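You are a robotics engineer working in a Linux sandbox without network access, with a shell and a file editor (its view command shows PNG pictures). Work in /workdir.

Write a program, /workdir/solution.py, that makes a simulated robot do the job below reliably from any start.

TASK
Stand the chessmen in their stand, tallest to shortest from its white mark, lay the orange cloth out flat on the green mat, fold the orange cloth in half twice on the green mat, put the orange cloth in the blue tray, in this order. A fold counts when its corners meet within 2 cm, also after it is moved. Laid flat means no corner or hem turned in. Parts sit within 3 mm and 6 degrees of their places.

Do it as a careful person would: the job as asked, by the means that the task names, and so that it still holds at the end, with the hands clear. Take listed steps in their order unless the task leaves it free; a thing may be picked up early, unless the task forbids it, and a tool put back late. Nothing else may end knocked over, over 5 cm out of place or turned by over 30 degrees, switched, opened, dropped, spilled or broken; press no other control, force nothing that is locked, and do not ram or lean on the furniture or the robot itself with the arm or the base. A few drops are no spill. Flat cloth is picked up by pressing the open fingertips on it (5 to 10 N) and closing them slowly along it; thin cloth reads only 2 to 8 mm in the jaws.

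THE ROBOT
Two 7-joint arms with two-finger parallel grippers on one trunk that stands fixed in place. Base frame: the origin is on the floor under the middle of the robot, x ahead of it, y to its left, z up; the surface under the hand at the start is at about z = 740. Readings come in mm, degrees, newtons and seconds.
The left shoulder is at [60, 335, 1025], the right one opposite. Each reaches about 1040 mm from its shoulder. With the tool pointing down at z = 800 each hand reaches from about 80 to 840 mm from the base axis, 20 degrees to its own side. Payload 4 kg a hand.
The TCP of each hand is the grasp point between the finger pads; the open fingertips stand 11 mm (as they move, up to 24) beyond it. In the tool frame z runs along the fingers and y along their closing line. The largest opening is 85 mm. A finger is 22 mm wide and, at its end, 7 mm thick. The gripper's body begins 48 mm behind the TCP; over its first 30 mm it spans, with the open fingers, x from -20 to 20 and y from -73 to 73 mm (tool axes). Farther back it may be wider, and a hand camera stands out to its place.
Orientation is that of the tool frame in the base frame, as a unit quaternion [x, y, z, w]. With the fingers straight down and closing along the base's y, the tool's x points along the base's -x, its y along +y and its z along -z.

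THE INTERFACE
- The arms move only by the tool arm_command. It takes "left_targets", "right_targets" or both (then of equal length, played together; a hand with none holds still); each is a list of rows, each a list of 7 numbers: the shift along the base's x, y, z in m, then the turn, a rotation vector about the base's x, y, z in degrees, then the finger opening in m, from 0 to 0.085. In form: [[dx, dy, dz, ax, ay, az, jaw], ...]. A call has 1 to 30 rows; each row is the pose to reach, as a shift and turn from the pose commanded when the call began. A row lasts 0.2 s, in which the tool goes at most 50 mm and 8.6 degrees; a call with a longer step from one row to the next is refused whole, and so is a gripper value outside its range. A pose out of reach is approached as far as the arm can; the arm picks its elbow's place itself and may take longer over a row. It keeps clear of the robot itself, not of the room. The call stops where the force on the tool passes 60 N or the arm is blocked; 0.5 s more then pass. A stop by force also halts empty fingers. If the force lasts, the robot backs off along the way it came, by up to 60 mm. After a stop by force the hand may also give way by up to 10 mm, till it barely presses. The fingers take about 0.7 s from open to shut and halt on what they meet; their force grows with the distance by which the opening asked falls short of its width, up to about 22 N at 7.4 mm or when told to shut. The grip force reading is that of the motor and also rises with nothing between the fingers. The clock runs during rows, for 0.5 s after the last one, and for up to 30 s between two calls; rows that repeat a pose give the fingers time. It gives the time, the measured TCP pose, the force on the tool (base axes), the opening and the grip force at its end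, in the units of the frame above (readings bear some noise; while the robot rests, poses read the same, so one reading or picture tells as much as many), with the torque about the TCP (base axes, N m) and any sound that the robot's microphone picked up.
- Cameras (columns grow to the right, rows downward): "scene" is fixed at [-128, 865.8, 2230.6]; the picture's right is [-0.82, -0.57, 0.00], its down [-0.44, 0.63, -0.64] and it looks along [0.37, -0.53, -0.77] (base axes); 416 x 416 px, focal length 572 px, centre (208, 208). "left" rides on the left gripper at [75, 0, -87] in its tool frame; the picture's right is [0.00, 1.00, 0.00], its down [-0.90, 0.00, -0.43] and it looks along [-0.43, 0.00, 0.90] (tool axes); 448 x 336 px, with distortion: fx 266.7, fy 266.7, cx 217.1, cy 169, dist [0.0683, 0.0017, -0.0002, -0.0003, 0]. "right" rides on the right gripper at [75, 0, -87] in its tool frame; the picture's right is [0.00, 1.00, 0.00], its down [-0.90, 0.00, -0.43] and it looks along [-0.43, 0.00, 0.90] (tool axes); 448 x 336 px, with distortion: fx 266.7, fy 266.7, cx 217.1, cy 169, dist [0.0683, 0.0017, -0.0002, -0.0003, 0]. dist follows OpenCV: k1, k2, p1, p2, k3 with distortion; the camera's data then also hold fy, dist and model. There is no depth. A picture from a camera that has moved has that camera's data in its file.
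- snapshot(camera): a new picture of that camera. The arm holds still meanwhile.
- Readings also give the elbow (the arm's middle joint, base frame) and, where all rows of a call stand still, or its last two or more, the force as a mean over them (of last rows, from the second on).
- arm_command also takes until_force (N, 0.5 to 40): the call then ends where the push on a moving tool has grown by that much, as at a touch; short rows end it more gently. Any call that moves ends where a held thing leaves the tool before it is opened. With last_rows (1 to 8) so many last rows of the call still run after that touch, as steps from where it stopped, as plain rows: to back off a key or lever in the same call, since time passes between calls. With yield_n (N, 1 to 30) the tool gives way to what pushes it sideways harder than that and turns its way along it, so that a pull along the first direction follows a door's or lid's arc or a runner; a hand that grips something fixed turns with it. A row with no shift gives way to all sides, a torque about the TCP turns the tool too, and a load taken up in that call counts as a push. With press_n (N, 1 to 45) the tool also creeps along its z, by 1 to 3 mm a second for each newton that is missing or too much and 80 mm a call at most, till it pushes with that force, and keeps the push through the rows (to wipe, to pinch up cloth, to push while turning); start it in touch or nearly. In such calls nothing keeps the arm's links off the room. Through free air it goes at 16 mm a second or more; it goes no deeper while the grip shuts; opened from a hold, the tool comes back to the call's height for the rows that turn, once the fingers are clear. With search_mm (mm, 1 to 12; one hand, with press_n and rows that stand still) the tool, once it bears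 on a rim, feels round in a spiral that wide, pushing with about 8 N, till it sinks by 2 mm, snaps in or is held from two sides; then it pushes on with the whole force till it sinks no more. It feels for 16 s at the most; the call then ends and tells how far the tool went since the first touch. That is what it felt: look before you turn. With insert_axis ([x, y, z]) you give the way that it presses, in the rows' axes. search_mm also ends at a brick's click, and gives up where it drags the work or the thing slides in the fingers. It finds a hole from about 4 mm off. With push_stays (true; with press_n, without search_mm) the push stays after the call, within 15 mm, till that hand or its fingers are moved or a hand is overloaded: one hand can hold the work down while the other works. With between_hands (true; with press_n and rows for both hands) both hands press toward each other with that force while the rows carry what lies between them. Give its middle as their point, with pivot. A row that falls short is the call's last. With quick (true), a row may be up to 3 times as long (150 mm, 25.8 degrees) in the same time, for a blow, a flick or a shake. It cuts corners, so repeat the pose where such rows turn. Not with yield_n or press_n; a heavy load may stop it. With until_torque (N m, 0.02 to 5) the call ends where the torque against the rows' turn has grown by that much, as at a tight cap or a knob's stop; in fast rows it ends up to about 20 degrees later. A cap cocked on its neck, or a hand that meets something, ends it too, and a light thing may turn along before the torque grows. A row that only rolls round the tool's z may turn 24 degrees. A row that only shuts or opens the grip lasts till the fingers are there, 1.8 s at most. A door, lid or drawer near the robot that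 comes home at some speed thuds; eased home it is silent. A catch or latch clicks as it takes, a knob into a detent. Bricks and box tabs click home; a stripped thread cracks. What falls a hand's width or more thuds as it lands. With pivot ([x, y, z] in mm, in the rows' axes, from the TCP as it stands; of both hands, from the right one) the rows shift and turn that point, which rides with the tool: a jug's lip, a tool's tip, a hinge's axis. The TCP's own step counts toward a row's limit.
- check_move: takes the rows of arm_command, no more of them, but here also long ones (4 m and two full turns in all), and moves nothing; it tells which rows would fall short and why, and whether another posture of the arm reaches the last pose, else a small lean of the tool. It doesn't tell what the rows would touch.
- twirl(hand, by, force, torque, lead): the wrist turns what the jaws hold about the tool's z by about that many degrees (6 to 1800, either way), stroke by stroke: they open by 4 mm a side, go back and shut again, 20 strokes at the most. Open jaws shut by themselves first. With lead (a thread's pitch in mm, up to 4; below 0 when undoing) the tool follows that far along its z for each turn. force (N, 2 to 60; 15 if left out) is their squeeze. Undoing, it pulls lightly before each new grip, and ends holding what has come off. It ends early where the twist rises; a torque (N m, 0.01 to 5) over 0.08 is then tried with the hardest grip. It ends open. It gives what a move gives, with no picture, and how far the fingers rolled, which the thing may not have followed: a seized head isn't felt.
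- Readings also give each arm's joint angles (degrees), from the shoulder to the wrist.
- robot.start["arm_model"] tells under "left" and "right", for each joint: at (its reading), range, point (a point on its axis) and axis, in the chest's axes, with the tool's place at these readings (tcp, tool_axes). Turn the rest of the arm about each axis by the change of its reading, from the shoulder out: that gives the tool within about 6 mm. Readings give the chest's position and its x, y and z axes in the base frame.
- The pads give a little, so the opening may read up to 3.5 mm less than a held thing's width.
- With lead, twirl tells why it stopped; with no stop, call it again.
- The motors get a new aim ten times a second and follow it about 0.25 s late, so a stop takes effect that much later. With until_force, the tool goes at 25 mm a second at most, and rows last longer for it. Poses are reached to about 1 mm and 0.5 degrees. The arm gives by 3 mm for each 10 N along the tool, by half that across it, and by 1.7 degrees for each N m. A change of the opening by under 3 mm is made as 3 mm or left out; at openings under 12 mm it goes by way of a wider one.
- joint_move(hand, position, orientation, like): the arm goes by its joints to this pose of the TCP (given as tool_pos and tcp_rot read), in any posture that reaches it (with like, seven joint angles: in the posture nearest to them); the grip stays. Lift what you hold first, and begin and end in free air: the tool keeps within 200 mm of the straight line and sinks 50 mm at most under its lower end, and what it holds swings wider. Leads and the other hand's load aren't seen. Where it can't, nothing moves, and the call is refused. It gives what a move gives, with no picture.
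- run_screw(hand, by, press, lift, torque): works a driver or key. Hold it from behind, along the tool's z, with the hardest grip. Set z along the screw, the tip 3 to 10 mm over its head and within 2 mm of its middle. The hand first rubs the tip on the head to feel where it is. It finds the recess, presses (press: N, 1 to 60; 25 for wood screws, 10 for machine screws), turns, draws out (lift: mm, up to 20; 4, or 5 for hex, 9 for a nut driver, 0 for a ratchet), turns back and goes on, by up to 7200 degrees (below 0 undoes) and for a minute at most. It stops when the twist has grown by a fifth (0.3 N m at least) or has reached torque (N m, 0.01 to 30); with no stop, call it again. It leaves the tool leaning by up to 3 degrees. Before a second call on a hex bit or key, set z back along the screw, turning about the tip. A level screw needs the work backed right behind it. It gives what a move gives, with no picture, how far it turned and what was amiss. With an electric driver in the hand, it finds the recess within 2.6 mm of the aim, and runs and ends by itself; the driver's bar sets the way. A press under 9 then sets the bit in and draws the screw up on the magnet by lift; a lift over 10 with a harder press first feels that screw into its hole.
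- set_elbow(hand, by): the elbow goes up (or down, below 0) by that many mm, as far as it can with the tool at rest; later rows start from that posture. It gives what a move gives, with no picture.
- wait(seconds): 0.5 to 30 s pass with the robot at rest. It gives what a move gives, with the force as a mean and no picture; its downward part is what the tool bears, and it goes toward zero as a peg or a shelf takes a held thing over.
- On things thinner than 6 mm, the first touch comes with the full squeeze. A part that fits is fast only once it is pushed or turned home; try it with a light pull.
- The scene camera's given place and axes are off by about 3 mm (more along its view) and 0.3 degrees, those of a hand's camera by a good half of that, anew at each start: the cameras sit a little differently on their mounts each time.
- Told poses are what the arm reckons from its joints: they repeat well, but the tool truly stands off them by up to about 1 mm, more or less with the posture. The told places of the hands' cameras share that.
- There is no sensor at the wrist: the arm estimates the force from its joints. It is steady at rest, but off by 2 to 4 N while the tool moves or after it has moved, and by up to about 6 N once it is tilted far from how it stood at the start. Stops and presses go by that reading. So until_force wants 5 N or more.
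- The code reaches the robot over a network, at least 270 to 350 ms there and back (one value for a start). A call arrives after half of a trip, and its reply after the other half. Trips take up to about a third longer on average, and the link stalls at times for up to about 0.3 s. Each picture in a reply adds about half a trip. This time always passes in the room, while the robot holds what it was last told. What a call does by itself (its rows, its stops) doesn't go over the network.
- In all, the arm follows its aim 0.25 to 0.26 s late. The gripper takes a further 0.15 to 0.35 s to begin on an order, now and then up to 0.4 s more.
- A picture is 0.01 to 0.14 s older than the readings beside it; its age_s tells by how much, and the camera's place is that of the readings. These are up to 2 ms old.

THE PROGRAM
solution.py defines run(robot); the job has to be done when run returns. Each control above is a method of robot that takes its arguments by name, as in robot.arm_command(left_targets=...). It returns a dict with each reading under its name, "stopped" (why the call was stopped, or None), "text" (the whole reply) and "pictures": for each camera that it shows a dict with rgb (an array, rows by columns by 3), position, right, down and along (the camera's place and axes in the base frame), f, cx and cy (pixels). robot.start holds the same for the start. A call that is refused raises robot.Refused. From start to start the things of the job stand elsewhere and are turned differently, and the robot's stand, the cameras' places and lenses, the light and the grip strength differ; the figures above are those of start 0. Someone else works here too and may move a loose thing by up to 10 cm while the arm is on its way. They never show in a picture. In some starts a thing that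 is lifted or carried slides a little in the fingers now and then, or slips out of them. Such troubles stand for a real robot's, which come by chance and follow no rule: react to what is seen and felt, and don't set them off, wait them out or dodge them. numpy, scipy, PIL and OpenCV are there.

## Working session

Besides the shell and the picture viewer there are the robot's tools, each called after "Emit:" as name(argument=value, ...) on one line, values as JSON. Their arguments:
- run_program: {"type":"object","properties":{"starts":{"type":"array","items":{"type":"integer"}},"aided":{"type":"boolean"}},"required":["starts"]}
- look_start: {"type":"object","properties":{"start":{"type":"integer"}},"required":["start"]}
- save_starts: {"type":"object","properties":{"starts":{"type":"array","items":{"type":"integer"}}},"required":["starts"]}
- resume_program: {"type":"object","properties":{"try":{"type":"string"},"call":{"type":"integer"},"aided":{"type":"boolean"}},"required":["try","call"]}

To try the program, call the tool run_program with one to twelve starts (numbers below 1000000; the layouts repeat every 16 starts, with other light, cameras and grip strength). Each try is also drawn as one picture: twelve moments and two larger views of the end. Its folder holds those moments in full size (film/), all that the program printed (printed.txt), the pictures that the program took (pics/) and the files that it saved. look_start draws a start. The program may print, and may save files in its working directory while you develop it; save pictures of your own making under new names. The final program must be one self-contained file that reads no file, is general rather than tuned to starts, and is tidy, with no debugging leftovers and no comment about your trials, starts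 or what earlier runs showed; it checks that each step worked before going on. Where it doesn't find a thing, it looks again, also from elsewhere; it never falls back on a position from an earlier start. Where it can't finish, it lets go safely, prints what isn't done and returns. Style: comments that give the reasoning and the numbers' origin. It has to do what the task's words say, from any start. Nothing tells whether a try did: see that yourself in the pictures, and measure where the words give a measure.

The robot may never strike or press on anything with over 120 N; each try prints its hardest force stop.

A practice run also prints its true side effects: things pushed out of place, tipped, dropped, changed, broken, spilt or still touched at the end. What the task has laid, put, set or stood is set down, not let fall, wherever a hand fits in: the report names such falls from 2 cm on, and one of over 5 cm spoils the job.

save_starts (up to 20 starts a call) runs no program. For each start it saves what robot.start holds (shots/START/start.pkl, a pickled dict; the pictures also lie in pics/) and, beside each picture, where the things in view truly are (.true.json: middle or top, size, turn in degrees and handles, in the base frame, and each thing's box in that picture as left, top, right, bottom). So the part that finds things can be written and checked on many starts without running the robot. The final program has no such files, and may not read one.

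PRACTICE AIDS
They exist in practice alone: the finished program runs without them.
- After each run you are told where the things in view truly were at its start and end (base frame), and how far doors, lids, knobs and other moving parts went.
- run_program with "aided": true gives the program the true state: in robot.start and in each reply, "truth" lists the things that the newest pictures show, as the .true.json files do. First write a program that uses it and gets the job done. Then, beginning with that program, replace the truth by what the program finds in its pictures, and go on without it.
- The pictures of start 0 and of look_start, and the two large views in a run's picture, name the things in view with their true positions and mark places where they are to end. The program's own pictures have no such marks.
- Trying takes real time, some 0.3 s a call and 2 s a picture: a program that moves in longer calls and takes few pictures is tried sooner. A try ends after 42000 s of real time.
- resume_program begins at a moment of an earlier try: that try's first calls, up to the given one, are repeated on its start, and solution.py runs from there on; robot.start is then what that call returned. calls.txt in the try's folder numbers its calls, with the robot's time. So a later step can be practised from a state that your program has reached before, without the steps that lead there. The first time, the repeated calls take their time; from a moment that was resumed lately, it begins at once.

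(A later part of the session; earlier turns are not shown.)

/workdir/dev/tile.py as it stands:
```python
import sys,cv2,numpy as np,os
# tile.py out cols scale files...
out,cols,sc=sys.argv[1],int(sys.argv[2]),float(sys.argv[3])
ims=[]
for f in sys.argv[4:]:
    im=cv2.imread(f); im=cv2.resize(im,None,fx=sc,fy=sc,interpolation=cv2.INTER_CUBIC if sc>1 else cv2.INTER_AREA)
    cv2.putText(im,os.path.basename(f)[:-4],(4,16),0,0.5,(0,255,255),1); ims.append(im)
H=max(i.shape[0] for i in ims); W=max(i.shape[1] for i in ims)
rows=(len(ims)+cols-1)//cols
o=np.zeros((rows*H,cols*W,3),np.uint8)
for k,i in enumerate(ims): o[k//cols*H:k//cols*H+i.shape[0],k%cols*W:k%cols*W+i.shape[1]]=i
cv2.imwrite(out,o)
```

View /workdir/dev/v.png

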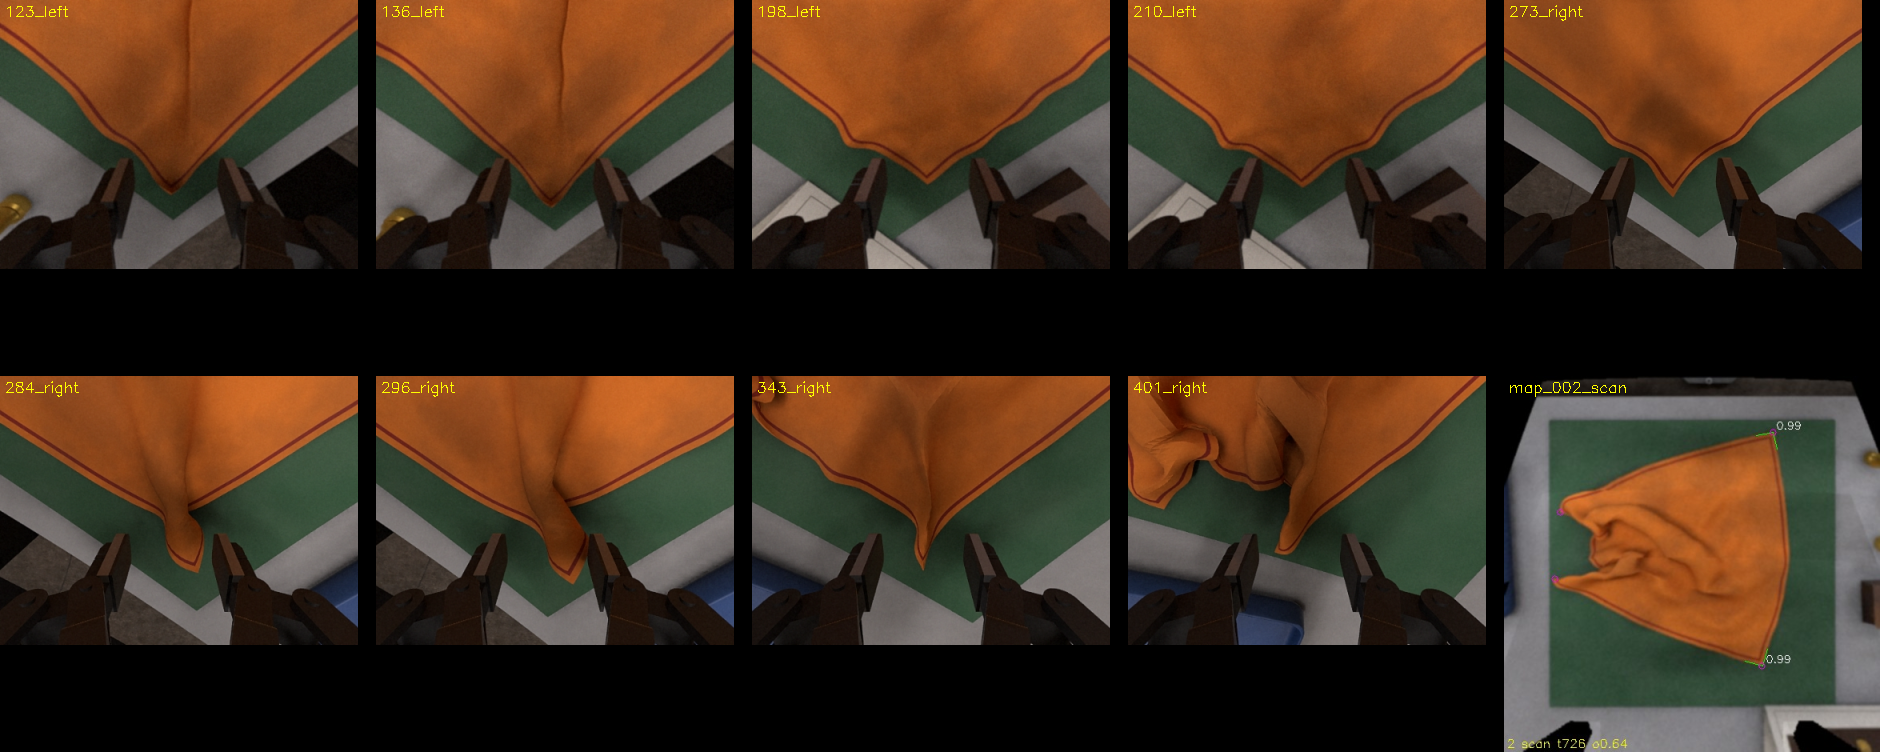

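```bash
cd /workdir/runs && python3 ../dev/tile.py ../dev/v.png 4 1 033_start0/map_010_scan.jpg 033_start1/map_0{06,10}_scan.jpg 033_start14/map_0{05,10,14}_scan.jpg 033_start2/map_011_scan.jpg 033_start6/map_017_scan.jpg
```

```text
(no output)
```

View /workdir/dev/v.png

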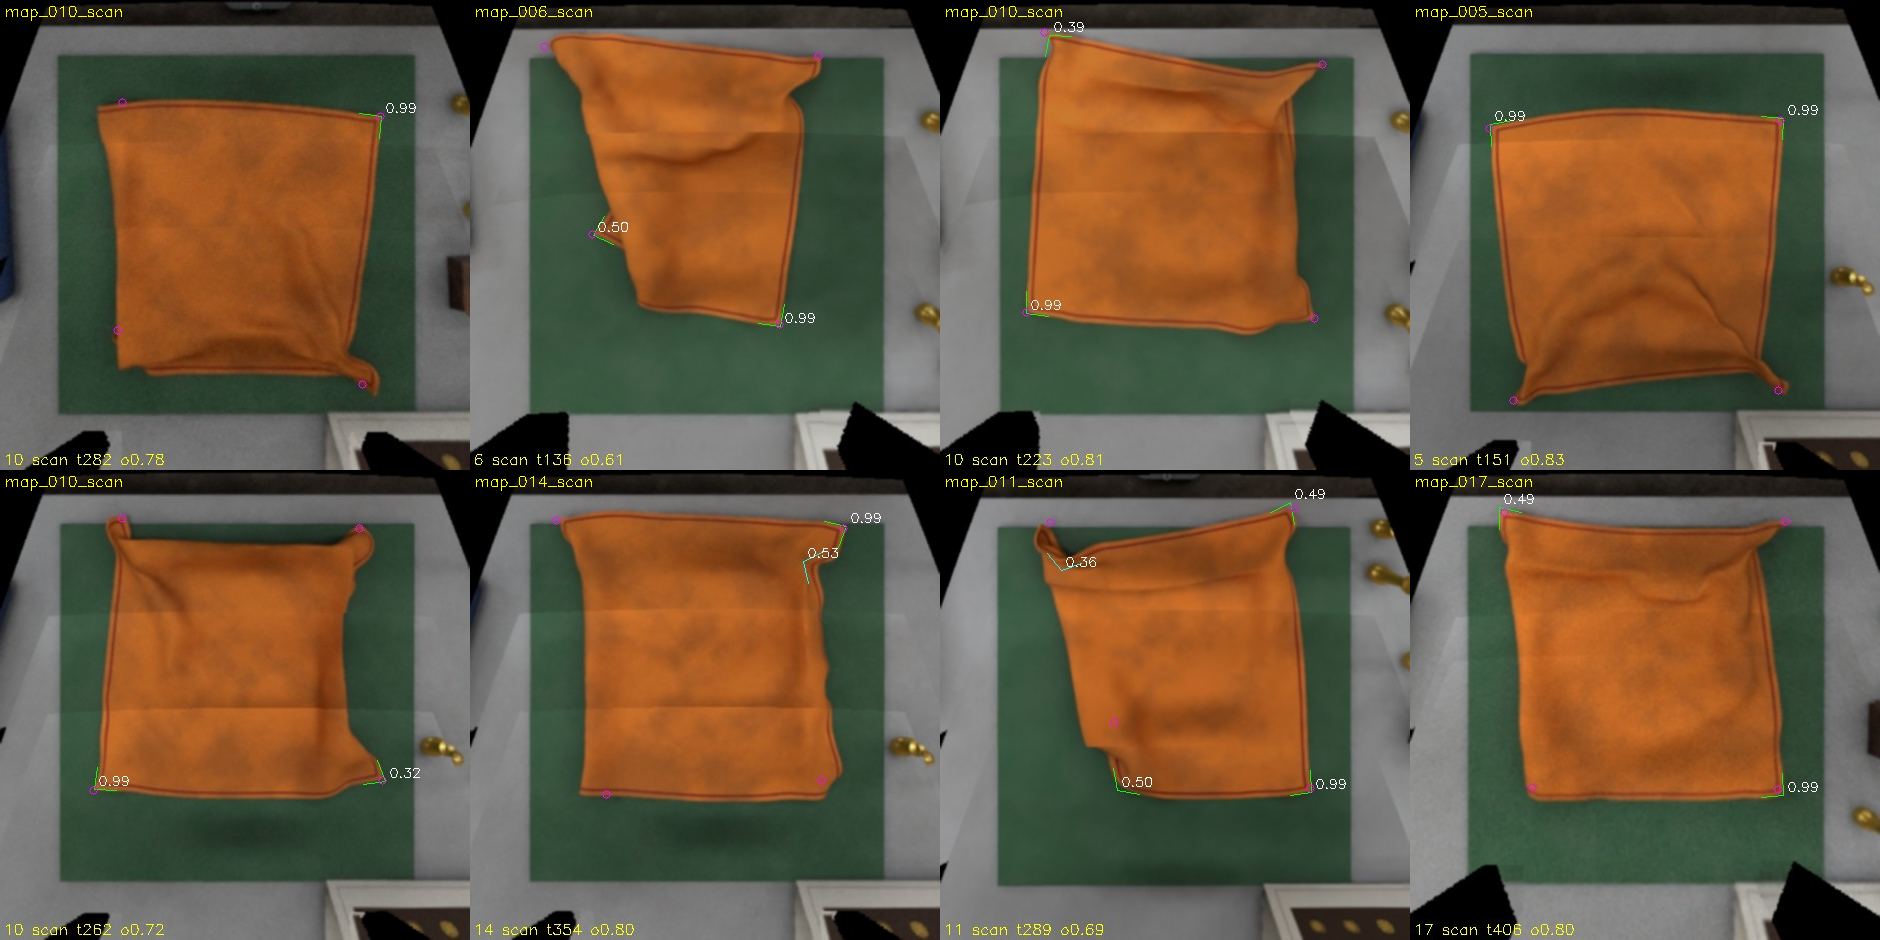

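```bash
cd /workdir; ls; ls dev dev/parts; wc -l dev/parts/*; cat dev/mk.sh; cat dev/parts/10_motion.py
```

```text
dev
pics
runs
shots
solution.py
start0
dev:
c1.py
c2.py
kin.py
last.sh
lib.py
m_left.png
m_right.png
m_scene.png
maps.sh
mk.sh
mont.py
parts
t1.py
t10.py
t2.py
t3.py
t4.py
t5.py
t6.py
t7.py
t8.py
t9.py
tile.py
truth.py
v.png
v2.png

dev/parts:
10_motion.py
20_camera.py
25_room.py
30_chess_sight.py
40_station.py
50_chess.py
60_cloth_sight.py
70_cloth_moves.py
80_spread.py
base0.py
dbg.py
dbg2.py
e1.py
e2.py
e3.py
exp1.py
run.py
   203 dev/parts/10_motion.py
   172 dev/parts/20_camera.py
    75 dev/parts/25_room.py
   280 dev/parts/30_chess_sight.py
    82 dev/parts/40_station.py
   330 dev/parts/50_chess.py
    97 dev/parts/60_cloth_sight.py
   150 dev/parts/70_cloth_moves.py
   195 dev/parts/80_spread.py
   166 dev/parts/base0.py
    16 dev/parts/dbg.py
    39 dev/parts/dbg2.py
    21 dev/parts/e1.py
    14 dev/parts/e2.py
    28 dev/parts/e3.py
     8 dev/parts/exp1.py
     5 dev/parts/run.py
  1881 total
#!/bin/bash
cd /workdir/dev/parts; cat [0-9][0-9]_*.py dbg2.py ${1:-run.py} > /workdir/solution.py; python3 -c "import ast;ast.parse(open('/workdir/solution.py').read())"
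import math

import cv2
import numpy as np
from scipy import ndimage, optimize
from scipy.spatial.transform import Rotation

HANDS = ("left", "right")
SIDE = {"left": 1, "right": -1}             # sign of y on a hand's own side
OTHER = {"left": "right", "right": "left"}

# ---- The robot, from its description (mm, degrees, newtons)
SHOULDER = {"left": np.array([60.0, 335.0, 1025.0]), "right": np.array([60.0, -335.0, 1025.0])}
UPPER_ARM, FOREARM, WRIST_TO_TCP = 420.0, 315.0, 310.0      # lengths in the arm model
REACH = 726.0                               # shoulder to wrist, a little short of the straight arm
CAMERA_AT = np.array([75.0, 0.0, -87.0])    # a hand's camera in its tool frame
CAMERA_AXES = np.array([[0.0, 1.0, 0.0], [-0.903, 0.0, -0.43], [-0.43, 0.0, 0.903]]).T    # its right, down, along
DOWN = np.diag([-1.0, 1.0, -1.0])           # fingers down, camera toward the robot: yaw 0
OPEN = 85.0
TABLE = 740.0
WORK_AREA = ((200.0, -640.0), (960.0, 620.0))               # what the hands reach of the table


class GiveUp(Exception):
    """A step can't be finished; the text says what isn't done."""


def unit(v):
    v = np.asarray(v, float)
    return v / max(np.linalg.norm(v), 1e-9)


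def norm(v):
    return float(np.linalg.norm(v))


def heading(v):
    return math.degrees(math.atan2(v[1], v[0]))


def toward(degrees):
    return np.array([math.cos(math.radians(degrees)), math.sin(math.radians(degrees))])


def across(v):
    """v turned a quarter to the left."""
    return np.array([-v[1], v[0]])


def wrap(degrees, period=360.0):
    return (degrees + period / 2) % period - period / 2


def tip_length(jaw):
    """How far the fingertips stand beyond the TCP: they swing on an arc from 11 mm (open) to 24."""
    return 24.0 - 60.0 + math.sqrt(60.0 ** 2 - (jaw / 2 - 5.0) ** 2)


class Pose:
    """A hand's place, yaw (not wrapped), lean (the way the wrist leans, in degrees) and opening."""

    def __init__(self, p, yaw, lean=(0.0, 0.0), jaw=OPEN):
        self.p, self.yaw = np.array(p, float), float(yaw)
        self.lean, self.jaw = np.array(lean, float), float(jaw)

    def but(self, p=None, yaw=None, lean=None, jaw=None, by=(0.0, 0.0, 0.0)):
        return Pose((self.p if p is None else np.array(p, float)) + by, self.yaw if yaw is None else yaw,
                    self.lean if lean is None else lean, self.jaw if jaw is None else jaw)

    @property
    def axes(self):
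        tip = Rotation.from_rotvec([-self.lean[1], self.lean[0], 0.0], degrees=True)
        return (tip * Rotation.from_euler("z", self.yaw, degrees=True)).as_matrix() @ DOWN

    @property
    def wrist(self):
        return self.p - self.axes[:, 2] * WRIST_TO_TCP

    @property
    def tips(self):
        """The point between the fingertips, at the height of their lowest edge (a finger is 22 mm wide)."""
        axes = self.axes
        drop = 11.0 * abs(axes[2, 0]) + self.jaw / 2 * abs(axes[2, 1])
        return self.p + axes[:, 2] * tip_length(self.jaw) - [0.0, 0.0, drop]

    def with_tips(self, xy, z):
        return self.but(by=np.array([xy[0], xy[1], z]) - self.tips)


def yaw_range(hand, xy):
    """The last joint is at its end when the camera points back along the forearm: keep 12 degrees off that.
    The elbow stands outward, which turns the forearm inward by 10 degrees or more."""
    forearm = heading(np.asarray(xy[:2]) - SHOULDER[hand][:2]) - 10.0 * SIDE[hand]
    return (forearm + 12.0, forearm + 320.0) if hand == "left" else (forearm - 320.0, forearm - 12.0)


def yaw_for(hand, xy, camera_way):
    """The yaw within the last joint's range that puts the camera most nearly that way from the fingers."""
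    low, high = yaw_range(hand, xy)
    middle = (low + high) / 2
    return float(np.clip(middle + wrap(heading(camera_way) - 180.0 - middle), low, high))


def yaws_closing_along(hand, xy, line):
    """The one or two yaws within the last joint's range at which the fingers close along that line."""
    low, high = yaw_range(hand, xy)
    first = low + (heading(line) - 90.0 - low) % 180.0
    return [yaw for yaw in (first, first + 180.0) if yaw <= high]


def strain(hand, pose):
    """Above 0 where a pose is out of reach (mm), or bends the wrist too far back (5 to the degree)."""
    arm = pose.wrist - SHOULDER[hand]
    length = norm(arm)
    cosine = (length ** 2 + FOREARM ** 2 - UPPER_ARM ** 2) / (2 * length * FOREARM)
    # The forearm lies below the line to the wrist by up to that angle; by half of it with the elbow outward.
    rise = math.asin(arm[2] / length) - 0.5 * math.acos(np.clip(cosine, -1.0, 1.0))
    forearm = np.append(unit(arm[:2]) * math.cos(rise), math.sin(rise))
    bend = math.degrees(math.acos(np.clip(forearm @ pose.axes[:, 2], -1.0, 1.0)))
    return max(length - REACH, 5.0 * (bend - 110.0))


def in_reach(hand, pose, level_jaws=False, most=60):
    """The pose, leaned toward the shoulder as far as the reach needs; the fingertips keep their place.
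    With level_jaws it leans only about the closing line, so that both fingers still touch a top."""
    way = unit((SHOULDER[hand] - pose.p)[:2])
    if level_jaws:
        side = toward(pose.yaw)
        way = side if side @ way > 0 else -side
    tips, tried = pose.tips, []
    for angle in range(0, most + 1):
        leaned = pose.but(lean=pose.lean + way * angle).with_tips(tips[:2], tips[2])
        if strain(hand, leaned) <= 0:
            return leaned
        tried.append(leaned)
    return min(tried, key=lambda leaned: strain(hand, leaned))


class Arms:
    """Moves the hands along waypoints and keeps the newest readings."""

    def __init__(self, robot):
        self.robot = robot
        self.read = dict(robot.start)
        self.jaw = {hand: OPEN if self.width(hand) > 80 else self.width(hand) for hand in HANDS}

    def note(self, reply):
        self.read.update(reply)
        return reply["stopped"]

    def width(self, hand):
        return self.read[hand + "_width"]

    def force(self, hand):
        return np.array(self.read[hand + "_wrist_force"])

    def pose(self, hand):
        axes = Rotation.from_quat(self.read[hand + "_tcp_rot"]).as_matrix()
        up = -axes[:, 2]
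        lean = unit(up[:2]) * math.degrees(math.acos(np.clip(up[2], -1.0, 1.0)))
        level = Pose((0, 0, 0), 0.0, lean).axes.T @ axes
        yaw = -heading(level[:2, 0])
        # The last joint reads 180 where the camera points back along the forearm: that unwraps the yaw.
        forearm = heading(np.array(self.read[hand + "_tool_pos"]) - self.read[hand + "_elbow"])
        rough = forearm + SIDE[hand] * (180.0 - self.read[hand + "_joint angles"][6])
        return Pose(self.read[hand + "_tool_pos"], rough + wrap(yaw - rough), lean, self.jaw[hand])

    def follow(self, ways, step=45.0, rest=0, **options):
        """Plays {hand: [waypoints]} together, in rows of at most step mm and 8 degrees.
        Gives why it was stopped, or None."""
        poses = {hand: [self.pose(hand)] for hand in ways}
        for goals in zip(*ways.values()):
            pairs = [(poses[hand][-1], goal) for hand, goal in zip(ways, goals)]
            count = max(math.ceil(max(norm(b.p - a.p) / step, 1e-6,
                                      math.hypot(b.yaw - a.yaw, norm(b.lean - a.lean)) / 7.5)) for a, b in pairs)
            for hand, (a, b) in zip(ways, pairs):
                poses[hand] += [Pose(a.p + (b.p - a.p) * f, a.yaw + (b.yaw - a.yaw) * f,
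                                     a.lean + (b.lean - a.lean) * f, b.jaw) for f in np.arange(1, count + 1) / count]
        poses = {hand: way[1:] + way[-1:] * rest for hand, way in poses.items()}
        # 22 rows turn by less than half a turn, so that a row's rotation vector is never ambiguous.
        for first in range(0, len(next(iter(poses.values()))), 22):
            rows = {}
            for hand, way in poses.items():
                now = self.pose(hand)
                rows[hand + "_targets"] = [
                    [*((pose.p - now.p) / 1000), *Rotation.from_matrix(pose.axes @ now.axes.T).as_rotvec(degrees=True),
                     pose.jaw / 1000] for pose in way[first:first + 22]]
                self.jaw[hand] = way[first:first + 22][-1].jaw
            stopped = self.note(self.robot.arm_command(**rows, **options))
            if stopped:
                return stopped
        return None

    def move(self, hand, *way, **options):
        return self.follow({hand: list(way)}, **options)

    def shift(self, steps, **options):
        """Plain rows {hand: [(dx, dy, dz, opening)]} in mm from the commanded pose, which keeps a push up."""
        rows = {hand + "_targets": [[x / 1000, y / 1000, z / 1000, 0.0, 0.0, 0.0, jaw / 1000] for x, y, z, jaw in way]
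                for hand, way in steps.items()}
        for hand, way in steps.items():
            self.jaw[hand] = way[-1][3]
        return self.note(self.robot.arm_command(**rows, **options))
```

```bash
cd /workdir; cat dev/parts/20_camera.py dev/parts/25_room.py dev/parts/40_station.py
```

```text
# ---- Pictures

class Picture:
    """A hand camera's picture, white balanced, with the geometry that links its pixels to the base frame."""

    def __init__(self, shot, jaw, gains=(1.0, 1.0, 1.0)):
        self.rgb = np.asarray(shot["rgb"], np.float32) * np.float32(gains)
        self.position = np.array(shot["position"], float)
        self.axes = np.array([shot["right"], shot["down"], shot["along"]], float).T
        self.focus = np.array([shot["f"], shot.get("fy", shot["f"])], float)
        self.centre = np.array([shot["cx"], shot["cy"]], float)
        self.dist = np.array(shot.get("dist", np.zeros(5)), float)
        self.free = self.past_fingers(jaw)
        self.soft = cv2.GaussianBlur(self.rgb, (0, 0), 0.7)        # takes the grain out of colour ratios
        glare = ramp((self.soft / np.float32(gains))[..., :2].min(axis=-1), 228, 245)
        self.brass = np.maximum(brass(self.soft), glare)            # only brass mirrors the lamp so brightly

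    def past_fingers(self, jaw):
        """1 where the gripper doesn't hide the view. The outline is the finger's, its links' and the body's."""
        free = np.ones(self.rgb.shape[:2], np.uint8)
        tip, half = tip_length(jaw), jaw / 2
        for side in (-1, 1):
            finger = [(13, half - 2, tip + 3), (13, half + 11, tip + 3), (13, half - 2, tip - 40),
                      (15, half + 24, tip - 36)]
            links = [(15, half - 2, tip - 34), (21, half + 28, tip - 28), (21, 12, -55), (21, 75, -46), (21, 75, -55)]
            for part in (finger, links):
                points = np.array([(sign * x, side * y, z) for x, y, z in part for sign in (-1, 1)])
                outline = self.project((points - CAMERA_AT) @ CAMERA_AXES)
                cv2.fillConvexPoly(free, cv2.convexHull(np.round(outline).astype(np.int32)), 0)
        free[[0, -1], :], free[:, [0, -1]] = 0, 0
        return free.astype(np.float32)

    def project(self, local):
        depth = np.maximum(local[..., 2], 1e-3)
        x, y = np.clip(local[..., 0] / depth, -2.0, 2.0), np.clip(local[..., 1] / depth, -2.0, 2.0)
        k1, k2, p1, p2, k3 = self.dist
        r2 = np.minimum(x * x + y * y, 1.5)         # the lens model holds only as far as the picture goes
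        radial = 1.0 + r2 * (k1 + r2 * (k2 + r2 * k3))
        bent = np.stack([x * radial + 2 * p1 * x * y + p2 * (r2 + 2 * x * x),
                         y * radial + 2 * p2 * x * y + p1 * (r2 + 2 * y * y)], axis=-1)
        return np.where(local[..., 2:] > 1.0, bent * self.focus + self.centre, -1e4)

    def pixels(self, points):
        """Columns and rows of points (..., 3); far off the picture for those behind the camera."""
        return self.project((np.asarray(points, float) - self.position) @ self.axes)

    def rays(self, pixels):
        lens = np.array([[self.focus[0], 0, self.centre[0]], [0, self.focus[1], self.centre[1]], [0, 0, 1]])
        flat = cv2.undistortPoints(np.asarray(pixels, float).reshape(-1, 1, 2), lens, self.dist).reshape(-1, 2)
        return (np.column_stack([flat, np.ones(len(flat))]) @ self.axes.T).reshape(np.shape(pixels)[:-1] + (3,))

    def sample(self, points, *images):
        """Images of this picture's size, read at points (rows, columns, 3); 0 off the picture."""
        at = self.pixels(points).astype(np.float32)
        return [cv2.remap(np.asarray(image, np.float32), at, None, cv2.INTER_LINEAR) for image in images]


def white_balance(shots):
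    """Gains that turn the bare table, the commonest near-grey in wide views, to a grey of 130."""
    colours = np.concatenate([cv2.blur(np.asarray(shot["rgb"], np.float32), (5, 5))[:190:3, ::3].reshape(-1, 3)
                              for shot in shots]) + 1.0
    # The gripper and the floor are dark, and no colour cast is as green as the mat.
    colours = colours[(colours.min(axis=1) > 45) & (colours[:, 1] < 1.14 * colours[:, [0, 2]].max(axis=1))]
    tint = np.log(colours[:, [0, 2]] / colours[:, [1]])
    counts, reds, blues = np.histogram2d(*tint.T, bins=40, range=[[-0.4, 0.4]] * 2)
    red, blue = np.unravel_index(np.argmax(ndimage.gaussian_filter(counts, 1.0)), counts.shape)
    grey = np.abs(tint - [reds[red] + 0.01, blues[blue] + 0.01]).max(axis=1) < 0.05
    return 130.0 / np.median(colours[grey], axis=0)


def ramp(value, low, high):
    return np.clip((value - low) / (high - low), 0.0, 1.0)


# How much a white balanced colour is that of a thing, from 0 to 1. Each ramp lies midway between the thing's
# own ratio and its neighbours'; the 12 added below keeps the grain of dark places out.

def brass(rgb):
    r, g, b = np.moveaxis(rgb, -1, 0)
    return ramp((np.minimum(r, g) - b) / (np.maximum(r, g) + 12), 0.13, 0.33)


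def walnut(rgb):
    r, g, b = np.moveaxis(rgb, -1, 0)
    return ramp((r - g) / (r + 12), 0.04, 0.14) * (1 - ramp(r, 125, 160)) * (1 - ramp((g - b) / (r + 12), 0.22, 0.32))


def green(rgb):
    r, g, b = np.moveaxis(rgb, -1, 0)
    return ramp((g - np.maximum(r, b)) / (g + 12), 0.08, 0.2) * (1 - ramp(r, 90, 110))


def blue(rgb):
    r, g, b = np.moveaxis(rgb, -1, 0)
    return ramp((b - np.maximum(r, g)) / (b + 12), 0.12, 0.26)


def orange(rgb):
    r, g, b = np.moveaxis(rgb, -1, 0)
    return ramp((r - g) / (r + 12), 0.27, 0.4) * ramp((r - b) / (r + 12), 0.45, 0.6)


class Grid:
    """A map of the table seen from above; its rows go along x and its columns along y."""

    def __init__(self, low, high, step):
        self.low, self.step = np.array(low, float), float(step)
        self.xy = np.moveaxis(np.mgrid[low[0]:high[0]:step, low[1]:high[1]:step], 0, -1).astype(float)

    def at(self, z):
        return np.concatenate([self.xy, np.full(self.xy.shape[:2] + (1,), float(z))], axis=-1)

    def place(self, cells):
        return self.low + np.asarray(cells, float) * self.step

    def mean(self, pictures, colour, z):
        """That colour's share at the height z, over the pictures that see each place."""
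        total, seen = 0.0, 1e-3
        for picture in pictures:
            share, free = picture.sample(self.at(z), colour(picture.soft), picture.free)
            total, seen = total + share * free, seen + free
        return np.float32(total / seen)


def climb(score, start, steps, halvings=3):
    """The values near start with the best score, and that score: steps along each, halved when none helps."""
    best, steps = np.array(start, float), np.array(steps, float)
    top = score(best)
    for _ in range(halvings + 1):
        for _ in range(12):
            tried = [best + sign * step for step in np.diag(steps) for sign in (-1, 1)]
            scores = [score(values) for values in tried]
            if max(scores) <= top:
                break
            best, top = tried[int(np.argmax(scores))], max(scores)
        steps /= 2
    return best, top


class Frame:
    """A middle and a turn on the table."""

    def __init__(self, middle, turn):
        self.middle, self.turn = np.array(middle, float), float(turn)

    def out(self, local):
        """From the frame's axes to the base frame; a height stays as it is."""
        local, u = np.asarray(local, float), toward(self.turn)
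        xy = self.middle + local[..., :1] * u + local[..., 1:2] * across(u)
        return np.concatenate([xy, local[..., 2:]], axis=-1)

    def within(self, xy):
        u = toward(self.turn)
        return (np.asarray(xy, float)[..., :2] - self.middle) @ np.array([u, across(u)]).T


def find_rectangle(share, grid, size, turns):
    """Where a map best shows a rectangle of that size with nothing alike around it, and how well (up to 1)."""
    half = math.ceil((norm(size) / 2 + 30) / grid.step)
    offsets = np.moveaxis(np.mgrid[-half:half + 1, -half:half + 1], 0, -1) * grid.step
    best = (None, -1.0)
    for turn in turns:
        beyond = (np.abs(Frame((0, 0), turn).within(offsets)) - np.array(size) / 2).max(axis=-1)
        inner, outer = 1 - ramp(beyond, -4, 1), ramp(beyond, -1, 4) * (beyond < 16)
        match = cv2.filter2D(share, -1, np.float32(inner / inner.sum() - outer / outer.sum()),
                             borderType=cv2.BORDER_CONSTANT)
        cell = np.unravel_index(np.argmax(match), match.shape)
        if match[cell] > best[1]:
            best = (Frame(grid.place(cell), turn), float(match[cell]))
    return best


# ---- What else is on the table

MAT_SIZE, MAT_TOP = 356.0, TABLE + 4.0
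LEAFLET_WIDTH, LEAFLET_HEIGHT, LEAFLET_SLOPE = 420.0, 265.0, 70.0


def paper(rgb):
    r, g, b = np.moveaxis(rgb, -1, 0)
    return ramp((r - b) / (r + 12), 0.025, 0.055) * ramp(b, 100, 120)       # cream: warmer than the table


def find_flat(pictures, colour, z, size):
    """The frame of a square thing of that colour and size, its first axis within 45 degrees of x; or None."""
    grid = Grid(*WORK_AREA, 6.0)
    rough, match = find_rectangle(grid.mean(pictures, colour, z), grid, (size, size), np.arange(-45.0, 45.0, 3.0))
    if match < 0.45:
        return None
    ways = np.repeat([toward(angle) for angle in (0, 90, 180, 270)], 20, axis=0)
    edges = ways * size / 2 + ways[:, ::-1] * np.tile(np.linspace(-0.42, 0.42, 20), 4)[:, None] * size
    sides = np.array([np.column_stack([edges + ways * gap, np.full(len(edges), z)]) for gap in (-3.0, 3.0)])
    shares = [colour(picture.soft) for picture in pictures]

    def contrast(values):
        read = [p.sample(Frame(values[:2], values[2]).out(sides), share, p.free) for p, share in zip(pictures, shares)]
        return sum(((share[0] - share[1]) * free.min(axis=0)).sum() for share, free in read)

    found, _ = climb(contrast, (*rough.middle, rough.turn), (4.0, 4.0, 1.6))
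    return Frame(found[:2], found[2])


def largest(mask):
    labels, count = ndimage.label(mask)
    return labels == 1 + np.argmax(np.bincount(labels.ravel(), minlength=2)[1:])


def find_leaflet(pictures):
    """The middle of the leaflet's foot, with the first axis pointing away from the robot; or None.
    The foot is a line as long as the leaflet is wide, with paper behind it and none in front."""
    grid = Grid(*WORK_AREA, 4.0)
    sheet, best = grid.mean(pictures, paper, TABLE), (None, 0.15)
    offsets = np.moveaxis(np.mgrid[-56:57, -56:57], 0, -1) * grid.step
    for turn in range(-30, 31, 2):
        ahead, along = np.moveaxis(Frame((0, 0), turn).within(offsets), -1, 0)
        behind, before = [(np.abs(ahead - middle) <= half) & (np.abs(along) < LEAFLET_WIDTH / 2)
                          for middle, half in ((10, 5), (-22, 25))]
        match = cv2.filter2D(sheet, -1, np.float32(behind / behind.sum() - before / before.sum()),
                             borderType=cv2.BORDER_CONSTANT)
        cell = np.unravel_index(np.argmax(match), match.shape)
        if match[cell] > best[1]:
            best = (Frame(grid.place(cell), turn), match[cell])
    return best[0]


def leaflet_points(leaflet):
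    if leaflet is None:
        return np.zeros((0, 3))
    rise, along = np.meshgrid(np.arange(0.0, LEAFLET_HEIGHT + 1, 13.0), np.linspace(-0.52, 0.52, 30) * LEAFLET_WIDTH)
    return leaflet.out(np.stack([rise / math.tan(math.radians(LEAFLET_SLOPE)), along, TABLE + rise], -1).reshape(-1, 3))


def clearance(pose, points):
    """The least gap between the hand and those points; below 0 where it would meet them."""
    if not len(points):
        return math.inf
    x, y, z = ((points - pose.p) @ pose.axes).T
    back, half = tip_length(pose.jaw) - z, pose.jaw / 2
    # Half widths of the fingers, their links, the gripper's body and the wrist, going back from the fingertips.
    steps = (0.0, 25.0, 45.0, 60.0, 100.0, 130.0)
    gripper = np.array([np.abs(x) - np.interp(back, steps, (11, 11, 20, 20, 38, 50)),
                        np.abs(y) - np.interp(back, steps, (half + 8, half + 14, half + 32, half + 45, 73, 50)), -back])
    camera = np.array([np.abs(x - 60.0) - 40.0, np.abs(y) - 35.0, np.abs(z + 100.0) - 30.0])
    return min(float((np.linalg.norm(np.maximum(box, 0.0), axis=0) + np.minimum(box.max(axis=0), 0.0)).min())
               for box in (gripper, camera))


# ---- The robot at its table

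class LookAgain(Exception):
    """Things aren't as they were last seen."""


class Station(Arms):
    """The arms with their cameras, and what stays put around them: the mat and the leaflet."""
    POSTURE = [-30.0, 28.0, -55.0, 95.0, 25.0, 72.0, 115.0]        # elbow outward and up; both arms read alike
    VIEWS = {"left": ((370, 300, 15), (580, 300, 15), (520, 150, 90), (520, 380, 90)),         # x, y, yaw
             "right": ((620, -300, -10), (560, -40, 0), (370, -60, 0), (370, -280, -10))}

    def __init__(self, robot):
        super().__init__(robot)
        self.gains, self.mat, self.leaflet = {}, None, None

    def shoot(self, hand):
        reply = self.robot.snapshot(camera=hand)
        self.read["truth"] = reply.get("truth", [])  # DEBUG
        return reply["pictures"][hand]

    def look(self, hand):
        return Picture(self.shoot(hand), self.width(hand), self.gains[hand])

    def survey(self, hand, turn=0, views=None):
        """Wide views from over the hand's side of the table; each further turn takes them from other places."""
        shift = toward(100.0 * turn) * min(turn, 2) * 25.0
        shots = []
        for x, y, yaw in views or self.VIEWS[hand]:
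            xy = np.array([x, y]) + shift
            pose = Pose((*xy, 1060.0), np.clip(yaw, *yaw_range(hand, xy)), jaw=self.jaw[hand])
            self.move(hand, in_reach(hand, pose))
            shots.append(self.shoot(hand))
        if hand not in self.gains:
            self.gains[hand] = white_balance(shots)
        return [Picture(shot, self.width(hand), self.gains[hand]) for shot in shots]

    def get_bearings(self):
        self.go_home(*HANDS)
        for turn in range(3):
            pictures = self.survey("right", turn)
            self.go_home("right")
            pictures += self.survey("left", turn)
            self.mat, self.leaflet = find_flat(pictures, green, MAT_TOP, MAT_SIZE), find_leaflet(pictures)
            LOG("mat", self.mat and (self.mat.middle, self.mat.turn), "leaflet", self.leaflet and (self.leaflet.middle, self.leaflet.turn))
            if self.mat is not None:
                return
        raise GiveUp("the green mat isn't in view")

    def past_mat(self, xy):
        """How far beyond the mat's edge that is; below 0 on the mat."""
        return np.abs(self.mat.within(xy)).max(axis=-1) - MAT_SIZE / 2

    def ground(self, xy):
        return np.where(self.past_mat(xy) < 0, MAT_TOP, TABLE)

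    def on_leaflet(self, xy):
        """Whether a place lies behind the leaflet's foot, where its printed chessmen would seem to be."""
        if self.leaflet is None:
            return False
        ahead, along = self.leaflet.within(xy)
        return ahead > -6.0 and abs(along) < LEAFLET_WIDTH / 2 + ahead

    def home(self, hand):
        return Pose((380.0, 420.0 * SIDE[hand], 1040.0), 50.0 * SIDE[hand], jaw=self.jaw[hand])

    def go_home(self, *hands):
        """Up and out of the way, in the posture that the yaw ranges count on."""
        for hand in hands:
            now, home = self.pose(hand), self.home(hand)
            if norm(now.p - home.p) < 5.0 and abs(now.yaw - home.yaw) < 5.0:
                continue
            if now.p[2] < 950:
                self.move(hand, in_reach(hand, now.but(p=(*now.p[:2], 960.0))))
            try:
                self.note(self.robot.joint_move(hand=hand, position=list(home.p), like=self.POSTURE,
                                                orientation=list(Rotation.from_matrix(home.axes).as_quat())))
            except self.robot.Refused as error:
                LOG("joint_move refused", error)
                self.move(hand, home)
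```

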